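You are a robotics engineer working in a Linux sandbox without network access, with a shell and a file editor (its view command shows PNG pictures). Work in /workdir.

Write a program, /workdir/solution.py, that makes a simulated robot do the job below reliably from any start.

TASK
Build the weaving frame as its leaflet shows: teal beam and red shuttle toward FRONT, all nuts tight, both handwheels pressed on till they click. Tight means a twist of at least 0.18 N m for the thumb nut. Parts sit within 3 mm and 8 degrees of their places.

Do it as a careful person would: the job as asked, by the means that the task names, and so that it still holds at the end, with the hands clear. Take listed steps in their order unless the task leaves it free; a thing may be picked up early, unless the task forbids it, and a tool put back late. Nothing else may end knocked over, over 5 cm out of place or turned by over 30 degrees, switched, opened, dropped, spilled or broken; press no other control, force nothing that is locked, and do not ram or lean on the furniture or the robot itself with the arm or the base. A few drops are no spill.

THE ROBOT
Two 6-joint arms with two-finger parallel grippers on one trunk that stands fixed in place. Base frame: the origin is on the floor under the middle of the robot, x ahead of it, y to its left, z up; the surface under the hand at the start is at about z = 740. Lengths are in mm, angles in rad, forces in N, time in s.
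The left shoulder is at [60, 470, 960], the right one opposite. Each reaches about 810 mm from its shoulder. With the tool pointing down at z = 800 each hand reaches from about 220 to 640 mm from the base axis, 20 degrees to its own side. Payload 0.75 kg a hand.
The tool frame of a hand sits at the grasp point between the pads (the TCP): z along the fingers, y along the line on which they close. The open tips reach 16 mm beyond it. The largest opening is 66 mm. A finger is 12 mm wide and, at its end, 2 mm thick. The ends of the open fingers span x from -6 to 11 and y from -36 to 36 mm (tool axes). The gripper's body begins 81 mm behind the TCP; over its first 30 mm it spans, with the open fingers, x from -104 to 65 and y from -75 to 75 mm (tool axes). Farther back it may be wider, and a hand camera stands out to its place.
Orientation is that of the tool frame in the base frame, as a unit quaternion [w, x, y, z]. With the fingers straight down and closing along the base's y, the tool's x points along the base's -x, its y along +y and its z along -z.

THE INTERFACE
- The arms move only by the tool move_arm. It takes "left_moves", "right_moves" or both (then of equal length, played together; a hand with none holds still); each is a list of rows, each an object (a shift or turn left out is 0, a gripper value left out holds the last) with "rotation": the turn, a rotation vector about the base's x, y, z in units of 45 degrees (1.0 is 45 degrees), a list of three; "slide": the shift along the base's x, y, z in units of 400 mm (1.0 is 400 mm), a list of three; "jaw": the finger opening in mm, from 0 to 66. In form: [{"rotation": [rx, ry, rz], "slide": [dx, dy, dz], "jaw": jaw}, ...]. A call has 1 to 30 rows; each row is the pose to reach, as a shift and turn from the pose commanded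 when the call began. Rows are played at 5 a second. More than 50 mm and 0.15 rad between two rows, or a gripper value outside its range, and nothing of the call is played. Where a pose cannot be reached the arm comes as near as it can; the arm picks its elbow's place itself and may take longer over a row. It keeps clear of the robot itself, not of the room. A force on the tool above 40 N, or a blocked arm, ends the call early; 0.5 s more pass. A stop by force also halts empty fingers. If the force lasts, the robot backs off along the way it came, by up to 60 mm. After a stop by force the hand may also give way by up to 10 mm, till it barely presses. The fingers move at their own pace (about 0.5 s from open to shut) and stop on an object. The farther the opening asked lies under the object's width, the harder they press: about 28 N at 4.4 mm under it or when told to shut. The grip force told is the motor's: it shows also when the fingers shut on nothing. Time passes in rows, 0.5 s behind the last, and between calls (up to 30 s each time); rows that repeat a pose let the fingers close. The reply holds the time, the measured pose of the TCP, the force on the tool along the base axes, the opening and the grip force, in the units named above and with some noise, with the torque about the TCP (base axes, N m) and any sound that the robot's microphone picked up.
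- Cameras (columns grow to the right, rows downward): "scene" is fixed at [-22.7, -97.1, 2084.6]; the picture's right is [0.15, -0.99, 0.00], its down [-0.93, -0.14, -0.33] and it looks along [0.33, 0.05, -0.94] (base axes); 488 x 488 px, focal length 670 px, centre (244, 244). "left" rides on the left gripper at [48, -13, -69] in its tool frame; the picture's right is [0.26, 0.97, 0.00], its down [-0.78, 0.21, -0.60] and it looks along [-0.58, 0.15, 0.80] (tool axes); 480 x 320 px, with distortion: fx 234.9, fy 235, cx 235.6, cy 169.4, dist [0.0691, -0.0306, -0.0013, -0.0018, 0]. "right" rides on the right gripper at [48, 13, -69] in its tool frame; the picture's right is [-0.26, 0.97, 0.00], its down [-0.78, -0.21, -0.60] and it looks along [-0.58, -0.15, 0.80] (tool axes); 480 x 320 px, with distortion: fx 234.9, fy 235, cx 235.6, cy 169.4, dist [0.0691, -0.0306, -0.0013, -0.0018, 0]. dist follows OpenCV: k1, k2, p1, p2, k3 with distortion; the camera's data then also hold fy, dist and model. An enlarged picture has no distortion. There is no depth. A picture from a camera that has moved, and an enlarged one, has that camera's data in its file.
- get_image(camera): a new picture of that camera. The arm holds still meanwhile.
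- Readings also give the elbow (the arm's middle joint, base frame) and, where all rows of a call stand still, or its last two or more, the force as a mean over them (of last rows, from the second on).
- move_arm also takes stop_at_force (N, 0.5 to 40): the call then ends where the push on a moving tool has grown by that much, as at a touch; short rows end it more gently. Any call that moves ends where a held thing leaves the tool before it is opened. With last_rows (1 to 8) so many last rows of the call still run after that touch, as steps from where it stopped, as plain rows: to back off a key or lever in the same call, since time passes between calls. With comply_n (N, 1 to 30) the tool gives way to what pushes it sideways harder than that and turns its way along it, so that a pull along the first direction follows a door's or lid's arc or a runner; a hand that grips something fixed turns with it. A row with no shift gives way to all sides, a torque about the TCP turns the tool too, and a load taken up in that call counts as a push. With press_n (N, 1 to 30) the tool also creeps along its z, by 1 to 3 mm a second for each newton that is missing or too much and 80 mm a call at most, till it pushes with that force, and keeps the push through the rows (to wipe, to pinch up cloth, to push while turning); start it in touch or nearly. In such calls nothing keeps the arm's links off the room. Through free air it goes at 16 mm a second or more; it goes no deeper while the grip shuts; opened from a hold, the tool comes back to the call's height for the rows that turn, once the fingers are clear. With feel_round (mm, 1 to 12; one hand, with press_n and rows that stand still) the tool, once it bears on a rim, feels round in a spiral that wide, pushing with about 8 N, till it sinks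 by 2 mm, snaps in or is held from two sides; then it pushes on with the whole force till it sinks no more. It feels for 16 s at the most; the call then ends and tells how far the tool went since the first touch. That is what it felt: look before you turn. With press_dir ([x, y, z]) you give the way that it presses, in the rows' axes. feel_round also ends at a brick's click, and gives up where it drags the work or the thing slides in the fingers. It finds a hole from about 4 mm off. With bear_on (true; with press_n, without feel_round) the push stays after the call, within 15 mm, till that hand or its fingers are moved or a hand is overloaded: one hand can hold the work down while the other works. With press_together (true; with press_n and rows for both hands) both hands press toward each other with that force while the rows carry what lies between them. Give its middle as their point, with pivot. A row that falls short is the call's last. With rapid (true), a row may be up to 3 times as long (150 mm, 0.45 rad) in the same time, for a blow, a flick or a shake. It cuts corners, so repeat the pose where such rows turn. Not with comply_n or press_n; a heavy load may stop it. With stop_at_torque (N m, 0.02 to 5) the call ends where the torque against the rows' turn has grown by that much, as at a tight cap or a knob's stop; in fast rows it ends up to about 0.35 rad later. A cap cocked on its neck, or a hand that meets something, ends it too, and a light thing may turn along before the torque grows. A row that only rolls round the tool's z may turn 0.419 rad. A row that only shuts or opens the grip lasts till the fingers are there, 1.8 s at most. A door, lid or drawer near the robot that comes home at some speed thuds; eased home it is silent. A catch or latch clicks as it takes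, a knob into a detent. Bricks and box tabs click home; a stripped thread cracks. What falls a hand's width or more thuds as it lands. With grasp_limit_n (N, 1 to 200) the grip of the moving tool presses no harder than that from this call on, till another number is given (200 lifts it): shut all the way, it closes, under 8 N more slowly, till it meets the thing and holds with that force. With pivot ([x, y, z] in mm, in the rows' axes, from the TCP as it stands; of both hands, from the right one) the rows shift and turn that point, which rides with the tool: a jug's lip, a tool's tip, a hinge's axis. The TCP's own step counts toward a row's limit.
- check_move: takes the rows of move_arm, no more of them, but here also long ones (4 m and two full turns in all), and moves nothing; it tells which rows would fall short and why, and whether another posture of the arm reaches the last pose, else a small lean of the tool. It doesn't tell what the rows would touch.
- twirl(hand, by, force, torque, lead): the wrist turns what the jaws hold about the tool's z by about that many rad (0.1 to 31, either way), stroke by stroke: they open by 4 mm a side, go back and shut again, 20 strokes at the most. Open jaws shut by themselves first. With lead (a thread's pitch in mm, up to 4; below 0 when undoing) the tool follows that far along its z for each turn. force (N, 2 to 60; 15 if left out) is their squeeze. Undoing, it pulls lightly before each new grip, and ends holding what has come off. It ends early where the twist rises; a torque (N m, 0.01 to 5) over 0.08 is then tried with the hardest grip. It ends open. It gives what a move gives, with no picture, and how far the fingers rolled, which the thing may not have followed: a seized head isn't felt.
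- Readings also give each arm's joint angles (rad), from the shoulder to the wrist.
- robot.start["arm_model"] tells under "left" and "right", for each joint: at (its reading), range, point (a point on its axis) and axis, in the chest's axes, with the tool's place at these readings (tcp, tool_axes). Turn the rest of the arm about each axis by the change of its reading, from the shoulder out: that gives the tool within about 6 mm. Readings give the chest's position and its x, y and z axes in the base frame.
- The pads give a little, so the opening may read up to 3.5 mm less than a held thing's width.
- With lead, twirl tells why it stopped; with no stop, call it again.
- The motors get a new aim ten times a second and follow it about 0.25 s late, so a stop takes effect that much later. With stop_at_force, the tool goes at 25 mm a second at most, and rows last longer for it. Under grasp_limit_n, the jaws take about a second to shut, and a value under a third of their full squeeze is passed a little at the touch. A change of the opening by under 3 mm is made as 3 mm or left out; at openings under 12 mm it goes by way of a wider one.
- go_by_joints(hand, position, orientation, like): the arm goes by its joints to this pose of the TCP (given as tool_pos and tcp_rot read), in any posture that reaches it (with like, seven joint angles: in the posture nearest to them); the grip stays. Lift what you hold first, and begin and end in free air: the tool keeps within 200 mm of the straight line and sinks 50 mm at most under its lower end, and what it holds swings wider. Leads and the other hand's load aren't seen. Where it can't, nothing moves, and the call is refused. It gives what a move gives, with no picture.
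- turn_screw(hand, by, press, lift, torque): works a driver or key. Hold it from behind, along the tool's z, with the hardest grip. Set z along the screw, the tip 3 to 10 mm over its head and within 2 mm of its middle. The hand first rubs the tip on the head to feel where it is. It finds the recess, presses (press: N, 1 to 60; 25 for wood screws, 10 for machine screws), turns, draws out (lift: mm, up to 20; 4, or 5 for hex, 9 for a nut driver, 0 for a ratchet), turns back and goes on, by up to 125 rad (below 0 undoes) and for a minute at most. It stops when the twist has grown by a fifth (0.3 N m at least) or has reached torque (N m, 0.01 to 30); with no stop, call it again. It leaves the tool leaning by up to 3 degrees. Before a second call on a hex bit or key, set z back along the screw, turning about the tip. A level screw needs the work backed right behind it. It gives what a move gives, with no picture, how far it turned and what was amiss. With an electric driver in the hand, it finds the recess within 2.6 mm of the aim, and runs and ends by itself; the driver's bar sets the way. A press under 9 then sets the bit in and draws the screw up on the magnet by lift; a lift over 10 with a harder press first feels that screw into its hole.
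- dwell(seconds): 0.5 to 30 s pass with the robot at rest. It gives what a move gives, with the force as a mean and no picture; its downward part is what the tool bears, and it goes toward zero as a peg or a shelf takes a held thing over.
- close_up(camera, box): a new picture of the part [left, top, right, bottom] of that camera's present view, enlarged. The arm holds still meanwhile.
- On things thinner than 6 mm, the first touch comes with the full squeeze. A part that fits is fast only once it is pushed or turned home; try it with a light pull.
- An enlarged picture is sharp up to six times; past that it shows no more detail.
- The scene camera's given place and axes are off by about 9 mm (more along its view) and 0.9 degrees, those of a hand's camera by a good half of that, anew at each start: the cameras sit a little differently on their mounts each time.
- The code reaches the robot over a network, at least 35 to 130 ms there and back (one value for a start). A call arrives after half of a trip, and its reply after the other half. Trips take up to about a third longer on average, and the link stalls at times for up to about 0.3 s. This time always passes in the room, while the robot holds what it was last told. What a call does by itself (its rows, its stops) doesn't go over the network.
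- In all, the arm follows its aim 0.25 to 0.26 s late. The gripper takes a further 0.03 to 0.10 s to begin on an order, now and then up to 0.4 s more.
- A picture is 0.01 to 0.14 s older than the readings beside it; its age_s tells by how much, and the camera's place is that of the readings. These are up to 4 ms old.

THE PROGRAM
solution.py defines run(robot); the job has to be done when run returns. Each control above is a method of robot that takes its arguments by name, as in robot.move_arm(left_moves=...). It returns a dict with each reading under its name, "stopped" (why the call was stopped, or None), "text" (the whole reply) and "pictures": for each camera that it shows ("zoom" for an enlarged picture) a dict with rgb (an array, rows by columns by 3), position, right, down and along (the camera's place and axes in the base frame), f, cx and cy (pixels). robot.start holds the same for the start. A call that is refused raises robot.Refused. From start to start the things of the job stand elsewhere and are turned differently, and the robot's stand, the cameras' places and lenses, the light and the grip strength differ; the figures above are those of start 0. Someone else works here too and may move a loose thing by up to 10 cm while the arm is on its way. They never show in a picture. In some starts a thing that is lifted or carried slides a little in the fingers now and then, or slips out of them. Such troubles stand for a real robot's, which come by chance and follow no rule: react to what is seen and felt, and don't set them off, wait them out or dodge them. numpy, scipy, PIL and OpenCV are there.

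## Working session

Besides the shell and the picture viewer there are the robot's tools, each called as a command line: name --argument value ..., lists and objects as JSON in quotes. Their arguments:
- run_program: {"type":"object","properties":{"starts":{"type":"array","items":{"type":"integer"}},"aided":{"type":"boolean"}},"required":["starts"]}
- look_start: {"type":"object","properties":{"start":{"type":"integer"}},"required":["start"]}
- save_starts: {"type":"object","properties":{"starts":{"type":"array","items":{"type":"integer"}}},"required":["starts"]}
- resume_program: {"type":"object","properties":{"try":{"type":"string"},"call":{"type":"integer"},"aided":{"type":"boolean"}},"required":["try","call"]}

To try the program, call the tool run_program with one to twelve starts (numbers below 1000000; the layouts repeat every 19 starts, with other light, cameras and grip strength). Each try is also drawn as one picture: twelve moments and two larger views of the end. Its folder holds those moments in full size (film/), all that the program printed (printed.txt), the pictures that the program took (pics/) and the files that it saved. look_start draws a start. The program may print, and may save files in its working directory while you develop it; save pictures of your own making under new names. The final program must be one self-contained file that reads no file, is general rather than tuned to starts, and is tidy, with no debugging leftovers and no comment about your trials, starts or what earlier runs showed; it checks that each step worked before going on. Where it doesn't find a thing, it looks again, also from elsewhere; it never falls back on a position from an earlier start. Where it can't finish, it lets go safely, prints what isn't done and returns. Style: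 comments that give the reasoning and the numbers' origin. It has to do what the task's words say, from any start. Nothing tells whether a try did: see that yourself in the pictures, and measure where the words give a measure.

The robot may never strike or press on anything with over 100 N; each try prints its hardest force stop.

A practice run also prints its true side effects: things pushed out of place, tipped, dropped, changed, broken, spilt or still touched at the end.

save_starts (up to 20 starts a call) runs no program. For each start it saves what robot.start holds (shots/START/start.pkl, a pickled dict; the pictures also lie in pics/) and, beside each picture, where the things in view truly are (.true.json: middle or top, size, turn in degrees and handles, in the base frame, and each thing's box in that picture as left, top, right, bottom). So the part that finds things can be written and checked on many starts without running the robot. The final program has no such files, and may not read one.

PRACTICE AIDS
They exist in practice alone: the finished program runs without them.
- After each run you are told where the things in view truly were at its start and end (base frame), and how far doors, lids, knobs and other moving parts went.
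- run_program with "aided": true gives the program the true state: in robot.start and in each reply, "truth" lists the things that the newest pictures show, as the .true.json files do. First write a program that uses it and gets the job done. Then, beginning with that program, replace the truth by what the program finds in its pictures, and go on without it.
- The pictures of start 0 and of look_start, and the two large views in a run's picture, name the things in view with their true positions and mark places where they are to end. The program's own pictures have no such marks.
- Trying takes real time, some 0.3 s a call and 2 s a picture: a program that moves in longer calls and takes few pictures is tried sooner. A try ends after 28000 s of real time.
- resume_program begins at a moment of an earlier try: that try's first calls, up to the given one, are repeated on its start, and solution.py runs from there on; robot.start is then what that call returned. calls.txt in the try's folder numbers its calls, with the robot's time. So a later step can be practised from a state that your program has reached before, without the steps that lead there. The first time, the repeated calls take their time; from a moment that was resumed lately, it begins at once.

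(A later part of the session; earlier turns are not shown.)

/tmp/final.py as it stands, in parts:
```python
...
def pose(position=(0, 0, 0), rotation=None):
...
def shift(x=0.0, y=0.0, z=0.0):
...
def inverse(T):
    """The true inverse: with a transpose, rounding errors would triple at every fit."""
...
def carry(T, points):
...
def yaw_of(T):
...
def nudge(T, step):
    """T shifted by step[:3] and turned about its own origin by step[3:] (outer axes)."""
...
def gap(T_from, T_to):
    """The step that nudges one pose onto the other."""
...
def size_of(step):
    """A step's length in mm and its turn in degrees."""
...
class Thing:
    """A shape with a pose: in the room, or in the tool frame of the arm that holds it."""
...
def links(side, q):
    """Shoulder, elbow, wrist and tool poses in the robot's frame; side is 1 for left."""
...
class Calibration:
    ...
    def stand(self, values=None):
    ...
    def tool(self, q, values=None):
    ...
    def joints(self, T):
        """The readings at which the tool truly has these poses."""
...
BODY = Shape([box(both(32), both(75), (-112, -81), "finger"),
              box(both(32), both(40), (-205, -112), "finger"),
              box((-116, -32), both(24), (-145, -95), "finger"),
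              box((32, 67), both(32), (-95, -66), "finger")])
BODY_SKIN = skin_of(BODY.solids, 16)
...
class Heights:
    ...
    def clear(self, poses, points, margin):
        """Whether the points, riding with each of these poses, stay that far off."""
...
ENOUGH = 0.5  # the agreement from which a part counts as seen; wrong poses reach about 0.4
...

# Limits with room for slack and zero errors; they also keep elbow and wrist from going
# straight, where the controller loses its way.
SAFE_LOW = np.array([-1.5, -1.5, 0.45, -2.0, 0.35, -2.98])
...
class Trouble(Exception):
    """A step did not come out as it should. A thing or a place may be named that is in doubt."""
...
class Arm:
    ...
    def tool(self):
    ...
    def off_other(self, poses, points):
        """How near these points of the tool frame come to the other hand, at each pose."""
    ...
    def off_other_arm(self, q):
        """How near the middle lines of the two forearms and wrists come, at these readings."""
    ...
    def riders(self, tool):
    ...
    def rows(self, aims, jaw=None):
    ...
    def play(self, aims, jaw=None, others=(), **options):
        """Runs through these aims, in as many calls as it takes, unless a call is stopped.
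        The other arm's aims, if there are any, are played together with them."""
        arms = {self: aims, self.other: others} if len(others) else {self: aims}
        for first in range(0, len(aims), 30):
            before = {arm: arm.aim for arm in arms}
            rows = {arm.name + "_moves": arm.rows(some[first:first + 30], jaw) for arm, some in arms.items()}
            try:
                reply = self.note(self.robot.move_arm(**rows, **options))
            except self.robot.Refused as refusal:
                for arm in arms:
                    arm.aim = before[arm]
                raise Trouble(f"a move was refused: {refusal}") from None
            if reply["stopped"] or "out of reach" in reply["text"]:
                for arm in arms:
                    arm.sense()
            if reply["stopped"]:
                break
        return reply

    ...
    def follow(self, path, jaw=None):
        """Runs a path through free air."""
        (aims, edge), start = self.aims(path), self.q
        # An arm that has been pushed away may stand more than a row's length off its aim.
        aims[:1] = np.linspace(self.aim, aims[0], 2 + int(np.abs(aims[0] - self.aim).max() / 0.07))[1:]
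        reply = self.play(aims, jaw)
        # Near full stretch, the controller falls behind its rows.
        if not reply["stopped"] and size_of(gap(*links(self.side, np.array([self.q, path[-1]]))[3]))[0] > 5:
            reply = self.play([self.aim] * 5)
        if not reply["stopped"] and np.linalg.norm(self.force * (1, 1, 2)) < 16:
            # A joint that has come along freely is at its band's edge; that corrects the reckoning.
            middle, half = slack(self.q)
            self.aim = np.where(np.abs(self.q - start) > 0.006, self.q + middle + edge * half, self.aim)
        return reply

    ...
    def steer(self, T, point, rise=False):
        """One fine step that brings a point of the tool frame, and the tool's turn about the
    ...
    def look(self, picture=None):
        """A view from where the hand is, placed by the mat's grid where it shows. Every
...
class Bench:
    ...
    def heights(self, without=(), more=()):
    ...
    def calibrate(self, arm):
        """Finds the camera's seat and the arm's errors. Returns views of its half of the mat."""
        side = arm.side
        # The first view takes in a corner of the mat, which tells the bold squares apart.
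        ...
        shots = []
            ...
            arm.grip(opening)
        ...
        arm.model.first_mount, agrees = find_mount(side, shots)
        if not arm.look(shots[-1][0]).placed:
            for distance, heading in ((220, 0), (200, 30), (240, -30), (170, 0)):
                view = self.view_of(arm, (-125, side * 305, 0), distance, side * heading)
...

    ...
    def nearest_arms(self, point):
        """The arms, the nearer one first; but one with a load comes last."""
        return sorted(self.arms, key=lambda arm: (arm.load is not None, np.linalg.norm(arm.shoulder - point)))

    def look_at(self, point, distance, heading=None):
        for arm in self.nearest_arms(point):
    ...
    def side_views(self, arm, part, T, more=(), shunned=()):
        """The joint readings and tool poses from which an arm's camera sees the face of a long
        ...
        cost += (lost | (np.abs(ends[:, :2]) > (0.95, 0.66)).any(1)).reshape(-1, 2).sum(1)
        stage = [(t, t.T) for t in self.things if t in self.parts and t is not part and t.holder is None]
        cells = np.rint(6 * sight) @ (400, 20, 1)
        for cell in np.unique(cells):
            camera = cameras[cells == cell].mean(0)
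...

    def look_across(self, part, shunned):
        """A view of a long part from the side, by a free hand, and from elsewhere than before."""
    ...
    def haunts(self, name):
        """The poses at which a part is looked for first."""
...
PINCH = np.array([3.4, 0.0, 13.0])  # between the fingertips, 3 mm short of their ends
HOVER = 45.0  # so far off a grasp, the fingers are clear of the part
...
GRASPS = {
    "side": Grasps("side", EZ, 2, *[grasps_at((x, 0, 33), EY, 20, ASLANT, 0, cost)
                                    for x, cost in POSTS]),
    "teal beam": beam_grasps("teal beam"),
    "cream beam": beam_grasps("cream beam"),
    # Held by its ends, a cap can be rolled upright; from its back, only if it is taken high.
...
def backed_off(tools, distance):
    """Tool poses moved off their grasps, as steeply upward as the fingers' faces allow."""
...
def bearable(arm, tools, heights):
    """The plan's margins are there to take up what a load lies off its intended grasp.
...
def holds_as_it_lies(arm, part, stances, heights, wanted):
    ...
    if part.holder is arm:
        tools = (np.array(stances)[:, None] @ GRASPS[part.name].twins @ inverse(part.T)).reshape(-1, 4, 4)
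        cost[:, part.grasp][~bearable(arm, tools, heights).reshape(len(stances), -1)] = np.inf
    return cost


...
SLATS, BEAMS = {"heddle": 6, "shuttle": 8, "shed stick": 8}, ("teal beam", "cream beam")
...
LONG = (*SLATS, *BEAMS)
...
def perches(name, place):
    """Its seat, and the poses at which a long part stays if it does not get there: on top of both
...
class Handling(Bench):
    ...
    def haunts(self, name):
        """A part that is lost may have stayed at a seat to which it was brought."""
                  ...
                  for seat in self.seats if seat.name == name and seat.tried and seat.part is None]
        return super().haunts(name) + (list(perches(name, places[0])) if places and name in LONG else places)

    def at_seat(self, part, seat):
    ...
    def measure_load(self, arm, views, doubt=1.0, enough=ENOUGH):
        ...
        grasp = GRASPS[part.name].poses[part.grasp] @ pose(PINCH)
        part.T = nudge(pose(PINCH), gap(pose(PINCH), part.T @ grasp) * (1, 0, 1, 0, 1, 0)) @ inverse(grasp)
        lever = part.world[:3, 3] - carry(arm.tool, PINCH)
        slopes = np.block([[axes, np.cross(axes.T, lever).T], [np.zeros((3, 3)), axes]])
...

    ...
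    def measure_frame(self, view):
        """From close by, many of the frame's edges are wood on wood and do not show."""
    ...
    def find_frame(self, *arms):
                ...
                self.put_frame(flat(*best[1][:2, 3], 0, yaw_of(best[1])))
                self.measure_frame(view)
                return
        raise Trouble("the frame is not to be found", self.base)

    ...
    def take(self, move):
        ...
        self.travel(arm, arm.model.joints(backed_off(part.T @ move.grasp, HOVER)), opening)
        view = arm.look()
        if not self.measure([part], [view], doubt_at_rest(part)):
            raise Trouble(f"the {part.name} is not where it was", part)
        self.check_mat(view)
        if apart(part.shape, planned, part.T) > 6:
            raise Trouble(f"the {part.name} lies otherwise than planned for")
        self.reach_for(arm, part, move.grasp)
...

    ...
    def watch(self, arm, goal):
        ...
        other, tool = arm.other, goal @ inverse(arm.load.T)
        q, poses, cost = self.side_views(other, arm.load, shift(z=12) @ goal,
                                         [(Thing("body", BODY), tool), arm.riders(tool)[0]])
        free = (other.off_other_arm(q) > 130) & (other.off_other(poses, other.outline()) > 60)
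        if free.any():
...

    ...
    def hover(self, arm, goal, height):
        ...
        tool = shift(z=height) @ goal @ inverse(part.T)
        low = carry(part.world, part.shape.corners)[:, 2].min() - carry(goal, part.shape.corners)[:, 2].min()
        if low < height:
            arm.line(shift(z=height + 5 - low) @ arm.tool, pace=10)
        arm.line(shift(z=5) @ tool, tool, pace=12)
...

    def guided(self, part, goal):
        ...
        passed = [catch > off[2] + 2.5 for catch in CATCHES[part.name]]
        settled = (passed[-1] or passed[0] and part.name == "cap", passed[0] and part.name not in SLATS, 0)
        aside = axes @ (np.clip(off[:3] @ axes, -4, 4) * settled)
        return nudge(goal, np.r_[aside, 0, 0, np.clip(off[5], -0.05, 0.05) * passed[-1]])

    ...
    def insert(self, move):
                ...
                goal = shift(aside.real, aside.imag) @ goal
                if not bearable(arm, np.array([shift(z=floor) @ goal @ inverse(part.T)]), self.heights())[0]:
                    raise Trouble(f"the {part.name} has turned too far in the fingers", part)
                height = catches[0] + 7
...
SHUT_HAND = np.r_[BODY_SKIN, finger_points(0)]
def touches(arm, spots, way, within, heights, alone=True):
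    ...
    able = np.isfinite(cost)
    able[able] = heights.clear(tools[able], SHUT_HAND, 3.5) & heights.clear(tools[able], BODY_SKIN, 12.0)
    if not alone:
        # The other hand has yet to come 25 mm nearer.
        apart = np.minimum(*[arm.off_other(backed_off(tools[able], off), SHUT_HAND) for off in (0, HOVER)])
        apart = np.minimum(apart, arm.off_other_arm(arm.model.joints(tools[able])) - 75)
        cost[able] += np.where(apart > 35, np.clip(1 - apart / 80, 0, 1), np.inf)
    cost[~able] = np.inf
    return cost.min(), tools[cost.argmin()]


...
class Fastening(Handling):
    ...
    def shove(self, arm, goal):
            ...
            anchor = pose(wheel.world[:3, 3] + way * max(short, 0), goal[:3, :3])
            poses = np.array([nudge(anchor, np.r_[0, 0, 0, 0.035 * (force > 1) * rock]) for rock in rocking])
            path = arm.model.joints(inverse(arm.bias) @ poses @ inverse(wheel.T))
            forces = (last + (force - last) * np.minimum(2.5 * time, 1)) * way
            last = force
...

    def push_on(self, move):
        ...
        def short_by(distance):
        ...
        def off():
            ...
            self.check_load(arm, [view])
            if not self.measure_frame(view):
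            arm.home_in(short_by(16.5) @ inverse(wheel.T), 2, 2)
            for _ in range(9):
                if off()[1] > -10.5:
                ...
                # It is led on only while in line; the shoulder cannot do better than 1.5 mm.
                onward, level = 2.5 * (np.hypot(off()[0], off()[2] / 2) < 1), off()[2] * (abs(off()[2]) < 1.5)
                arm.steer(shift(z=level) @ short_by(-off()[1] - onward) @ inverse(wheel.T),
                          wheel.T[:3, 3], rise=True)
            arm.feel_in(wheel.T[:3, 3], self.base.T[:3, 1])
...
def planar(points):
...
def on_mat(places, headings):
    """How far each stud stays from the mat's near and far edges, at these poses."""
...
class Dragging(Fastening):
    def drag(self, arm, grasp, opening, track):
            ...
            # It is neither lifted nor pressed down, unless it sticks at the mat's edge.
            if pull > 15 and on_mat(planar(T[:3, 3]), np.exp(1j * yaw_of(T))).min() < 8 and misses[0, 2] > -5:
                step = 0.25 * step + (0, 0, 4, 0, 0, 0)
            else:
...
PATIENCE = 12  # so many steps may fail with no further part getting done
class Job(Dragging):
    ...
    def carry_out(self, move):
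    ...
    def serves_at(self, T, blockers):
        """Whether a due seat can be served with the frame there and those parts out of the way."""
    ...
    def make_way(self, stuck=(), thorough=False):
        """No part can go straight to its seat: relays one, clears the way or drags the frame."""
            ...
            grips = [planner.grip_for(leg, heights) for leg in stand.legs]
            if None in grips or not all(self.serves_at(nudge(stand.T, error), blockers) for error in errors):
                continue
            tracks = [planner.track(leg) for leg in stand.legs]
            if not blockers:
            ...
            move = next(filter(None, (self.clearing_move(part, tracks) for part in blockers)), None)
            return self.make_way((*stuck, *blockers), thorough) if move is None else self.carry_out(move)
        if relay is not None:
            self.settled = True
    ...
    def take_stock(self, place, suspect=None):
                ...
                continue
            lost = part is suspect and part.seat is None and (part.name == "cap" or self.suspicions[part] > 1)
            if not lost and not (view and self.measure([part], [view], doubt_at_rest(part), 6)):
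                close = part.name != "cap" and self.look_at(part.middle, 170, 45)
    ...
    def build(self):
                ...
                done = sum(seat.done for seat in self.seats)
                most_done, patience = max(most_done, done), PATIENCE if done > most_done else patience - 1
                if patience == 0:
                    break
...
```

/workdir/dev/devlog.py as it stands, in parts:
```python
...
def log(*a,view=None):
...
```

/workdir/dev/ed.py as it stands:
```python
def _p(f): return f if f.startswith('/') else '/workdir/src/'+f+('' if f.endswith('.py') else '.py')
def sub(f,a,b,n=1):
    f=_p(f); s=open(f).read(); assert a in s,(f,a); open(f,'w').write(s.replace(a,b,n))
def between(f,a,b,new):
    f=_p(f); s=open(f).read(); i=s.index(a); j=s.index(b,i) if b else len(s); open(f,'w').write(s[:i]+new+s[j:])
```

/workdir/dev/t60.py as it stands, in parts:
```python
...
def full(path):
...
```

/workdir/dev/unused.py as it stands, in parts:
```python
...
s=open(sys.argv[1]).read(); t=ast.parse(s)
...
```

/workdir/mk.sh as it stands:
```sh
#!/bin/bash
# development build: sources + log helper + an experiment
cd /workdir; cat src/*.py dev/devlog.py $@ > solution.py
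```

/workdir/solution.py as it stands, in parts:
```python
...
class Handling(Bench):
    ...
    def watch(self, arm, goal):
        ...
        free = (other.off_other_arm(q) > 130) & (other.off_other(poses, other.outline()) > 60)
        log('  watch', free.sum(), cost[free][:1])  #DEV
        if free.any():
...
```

```bash
cd /workdir; cat > /tmp/x.py <<'EOF'
from ed import *
sub('l_fastening','''            if not self.measure_frame(view):
                log('  frame unseen')  #DEV
''','''            self.measure_frame(view)
''')
sub('h_arm','''            rows = {arm.name + "_moves": arm.rows(some[first:first + 30], jaw) for arm, some in arms.items()}
''','''            rows = {arm.name + "_moves": arm.rows(some[first:first + 30], jaw)
                    for arm, some in arms.items()}
''')
sub('h_arm','''        if not reply["stopped"] and size_of(gap(*links(self.side, np.array([self.q, path[-1]]))[3]))[0] > 5:
''','''        behind = size_of(gap(links(self.side, self.q)[3], links(self.side, path[-1])[3]))[0]
        if not reply["stopped"] and behind > 5:
''')
sub('i_bench','''        return sorted(self.arms, key=lambda arm: (arm.load is not None, np.linalg.norm(arm.shoulder - point)))
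''','''        return sorted(self.arms, key=lambda arm: (arm.load is not None,
                                                  np.linalg.norm(arm.shoulder - point)))
''')
sub('i_bench','''        stage = [(t, t.T) for t in self.things if t in self.parts and t is not part and t.holder is None]
''','''        stage = [(t, t.T) for t in self.things
                 if t in self.parts and t is not part and t.holder is None]
''')
sub('j_grasps','''        tools = (np.array(stances)[:, None] @ GRASPS[part.name].twins @ inverse(part.T)).reshape(-1, 4, 4)
        cost[:, part.grasp][~bearable(arm, tools, heights).reshape(len(stances), -1)] = np.inf
''','''        tools = np.array(stances)[:, None] @ GRASPS[part.name].twins @ inverse(part.T)
        able = bearable(arm, tools.reshape(-1, 4, 4), heights)
        cost[:, part.grasp][~able.reshape(len(stances), -1)] = np.inf
''')
sub('k_handling','''        return super().haunts(name) + (list(perches(name, places[0])) if places and name in LONG else places)
''','''        if places and name in LONG:
            places = list(perches(name, places[0]))
        return super().haunts(name) + places
''')
sub('k_handling','''        part.T = nudge(pose(PINCH), gap(pose(PINCH), part.T @ grasp) * (1, 0, 1, 0, 1, 0)) @ inverse(grasp)
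''','''        slipped = gap(pose(PINCH), part.T @ grasp) * (1, 0, 1, 0, 1, 0)
        part.T = nudge(pose(PINCH), slipped) @ inverse(grasp)
''')
sub('k_handling','''        low = carry(part.world, part.shape.corners)[:, 2].min() - carry(goal, part.shape.corners)[:, 2].min()
        if low < height:
''','''        bottom, floor = (carry(T, part.shape.corners)[:, 2].min() for T in (part.world, goal))
        low = bottom - floor
        if low < height:
''')
sub('k_handling','''        settled = (passed[-1] or passed[0] and part.name == "cap", passed[0] and part.name not in SLATS, 0)
''','''        settled = (passed[-1] or passed[0] and part.name == "cap",
                   passed[0] and part.name not in SLATS, False)
''')
sub('k_handling','''                if not bearable(arm, np.array([shift(z=floor) @ goal @ inverse(part.T)]), self.heights())[0]:
''','''                tool = shift(z=floor) @ goal @ inverse(part.T)
                if not bearable(arm, tool[None], self.heights())[0]:
''')
sub('k_handling','''                view = arm.look()
            else:
                view = self.look_across(part, views) if long else self.look_at(part.middle, 150, heading)
''','''                view = arm.look()
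            elif long:
                view = self.look_across(part, views)
            else:
                view = self.look_at(part.middle, 150, heading)
''')
sub('l_fastening','''    able[able] = heights.clear(tools[able], SHUT_HAND, 3.5) & heights.clear(tools[able], BODY_SKIN, 12.0)
''','''    for points, margin in ((SHUT_HAND, 3.5), (BODY_SKIN, 12.0)):
        able[able] = heights.clear(tools[able], points, margin)
''')
sub('l_fastening','''        apart = np.minimum(*[arm.off_other(backed_off(tools[able], off), SHUT_HAND) for off in (0, HOVER)])
        apart = np.minimum(apart, arm.off_other_arm(arm.model.joints(tools[able])) - 75)
        cost[able] += np.where(apart > 35, np.clip(1 - apart / 80, 0, 1), np.inf)
''','''        room = np.min([arm.off_other(backed_off(tools[able], off), SHUT_HAND) for off in (0, HOVER)]
                      + [arm.off_other_arm(arm.model.joints(tools[able])) - 75], 0)
        cost[able] += np.where(room > 35, np.clip(1 - room / 80, 0, 1), np.inf)
''')
sub('l_fastening','''            poses = np.array([nudge(anchor, np.r_[0, 0, 0, 0.035 * (force > 1) * rock]) for rock in rocking])
''','''            poses = np.array([nudge(anchor, np.r_[0, 0, 0, 0.035 * (force > 1) * rock])
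                              for rock in rocking])
''')
sub('l_fastening','''                onward, level = 2.5 * (np.hypot(off()[0], off()[2] / 2) < 1), off()[2] * (abs(off()[2]) < 1.5)
                arm.steer(shift(z=level) @ short_by(-off()[1] - onward) @ inverse(wheel.T),
''','''                across, along, up = off()
                onward, level = 2.5 * (np.hypot(across, up / 2) < 1), up * (abs(up) < 1.5)
                arm.steer(shift(z=level) @ short_by(-along - onward) @ inverse(wheel.T),
''')
sub('m_dragging','''            if pull > 15 and on_mat(planar(T[:3, 3]), np.exp(1j * yaw_of(T))).min() < 8 and misses[0, 2] > -5:
''','''            at_edge = on_mat(planar(T[:3, 3]), np.exp(1j * yaw_of(T))).min() < 8
            if pull > 15 and at_edge and misses[0, 2] > -5:
''')
sub('n_job','''            if None in grips or not all(self.serves_at(nudge(stand.T, error), blockers) for error in errors):
''','''            if None in grips or not all(self.serves_at(nudge(stand.T, error), blockers)
                                        for error in errors):
''')
sub('n_job','''            return self.make_way((*stuck, *blockers), thorough) if move is None else self.carry_out(move)
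''','''            return self.carry_out(move) if move else self.make_way((*stuck, *blockers), thorough)
''')
sub('n_job','''            lost = part is suspect and part.seat is None and (part.name == "cap" or self.suspicions[part] > 1)
''','''            lost = (part is suspect and part.seat is None
                    and (part.name == "cap" or self.suspicions[part] > 1))
''')
sub('n_job','''                most_done, patience = max(most_done, done), PATIENCE if done > most_done else patience - 1
''','''                patience = PATIENCE if done > most_done else patience - 1
                most_done = max(most_done, done)
''')
EOF
cd dev; PYTHONPATH=. python /tmp/x.py; cd ..; cat src/*.py | grep -v '#DEV' > /tmp/final.py; python -m py_compile /tmp/final.py; awk 'length>104{print FNR": "length": "$0}' /tmp/final.py; python dev/unused.py /tmp/final.py; cat dev/t97.py | head -40
```

```text
unused ['HIGHEST', 'LOWEST', '_', 'agrees', 'owner', 'run']
calibrate {'agrees'}
watch {'cost'}
undefined {'refusal'}
# dry run of the whole plan from the first complete checkpoint
from t94 import *
import t94, core
def quiet(*a,**k): pass
Job.make_way.__globals__['log']=quiet
for d in sys.argv[1:]:
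    d='/workdir/runs/'+d
    for c in sorted(int(os.path.basename(f)[:-4]) for f in glob.glob(d+'/state/*.pkl')):
        b=full(f'{d}/state/{c}.pkl'); t=time.time()
        if all(p.T is not None for p in b.parts): break
    print(d[-11:],dry(b,None,70),len(b.due),f'[{time.time()-t:.0f}s]',flush=True)
```

```bash
cd /workdir; grep -h "mount " runs/06[0-2]_*/log.txt | awk '{print $NF}' | sort -n | tr '\n' ' '; grep -n "owner\|LOWEST\|HIGHEST" src/*.py dev/core.py dev/vv.py dev/t94.py dev/t60.py
```

```text
one one one one one one one one one one one one one one one one one one one one one one one one one one one one one one one one one one one one one one one one one one one one one one one one one one one one one one one one one one one one one one one one one one one one one one one one one one one one one one one one one one one one one one one one one one one one one one one one 0.92 0.93 0.94 0.95 0.95 0.95 0.95 0.95 0.95 0.95 0.96 0.96 0.96 0.96 0.96 0.96 0.96 0.96 0.96 0.96 0.96 0.96 0.96 0.96 0.96 0.96 0.96 0.96 0.97 0.97 0.97 0.97 0.97 0.97 0.97 0.97 0.97 0.97 0.97 0.97 0.97 0.97 0.97 0.97 0.97 0.97 0.97 0.97 0.98 0.98 0.98 0.98 0.98 0.98 0.98 0.98 0.98 0.98 0.98 0.98 0.98 0.99 src/b_solids.py:70:        self.owner = np.concatenate([np.full(len(s.ends), k) for k, s in enumerate(solids)])
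src/c_kinematics.py:8:LOWEST = np.array([-3.054, -1.815, 0.035, -3.054, -1.83, -3.054])
src/c_kinematics.py:9:HIGHEST = np.array([3.054, 1.2217, 3.107, 3.054, 2.2, 3.054])
```

```bash
cd /workdir; cat > /tmp/x.py <<'EOF'
from ed import *
sub('b_solids','''        self.owner = np.concatenate([np.full(len(s.ends), k) for k, s in enumerate(solids)])
''','')
sub('c_kinematics','''LOWEST = np.array([-3.054, -1.815, 0.035, -3.054, -1.83, -3.054])
HIGHEST = np.array([3.054, 1.2217, 3.107, 3.054, 2.2, 3.054])
''','')
sub('h_arm','''# Limits with room for slack and zero errors; they also keep elbow and wrist from going
# straight, where the controller loses its way.''','''# The arm model's ranges, less room for slack and zero errors; these limits also keep elbow and
# wrist from going straight, where the controller loses its way.''')
sub('i_bench','''        if not arm.look(shots[-1][0]).placed:
''','''        if agrees < ENOUGH:
            raise Trouble(f"the {arm.name} hand's camera does not make out its fingers")
        if not arm.look(shots[-1][0]).placed:
''')
sub('k_handling','''        q, poses, cost = self.side_views(other, arm.load, shift(z=12) @ goal,
                                         [(Thing("body", BODY), tool), arm.riders(tool)[0]])
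''','''        q, poses, _ = self.side_views(other, arm.load, shift(z=12) @ goal,
                                      [(Thing("body", BODY), tool), arm.riders(tool)[0]])
''')
sub('k_handling','''log('  watch', free.sum(), cost[free][:1])''','''log('  watch', free.sum())''')
EOF
cd dev; PYTHONPATH=. python /tmp/x.py; cd ..; cat > final.sh <<'EOF'
#!/bin/bash
cd /workdir; cat src/*.py | grep -v '#DEV' > ${1:-solution.py}; python -m py_compile ${1:-solution.py}
EOF
chmod +x final.sh; ./final.sh /tmp/final.py; python dev/unused.py /tmp/final.py; ./mk.sh; python -m py_compile solution.py; cd dev; python t97.py 062_start98 062_start92
```

```text
unused ['_', 'run']
undefined {'refusal'}
062_start98 lsi Pn Pn D D lsi rte rcr lca lca lca D Pc Pc rca lnu lnu D D lnu D lnu rwh(0.8) rwh(1.7) rhe rsh rsh 0 [19s]
062_start92 lsi lsi rte rcr lca lca lca Pn Pn Pn D D D Pc rca lnu lnu lnu lnu rwh(2.7) rwh(1.5) rhe D rsh rsh 0 [15s]
```

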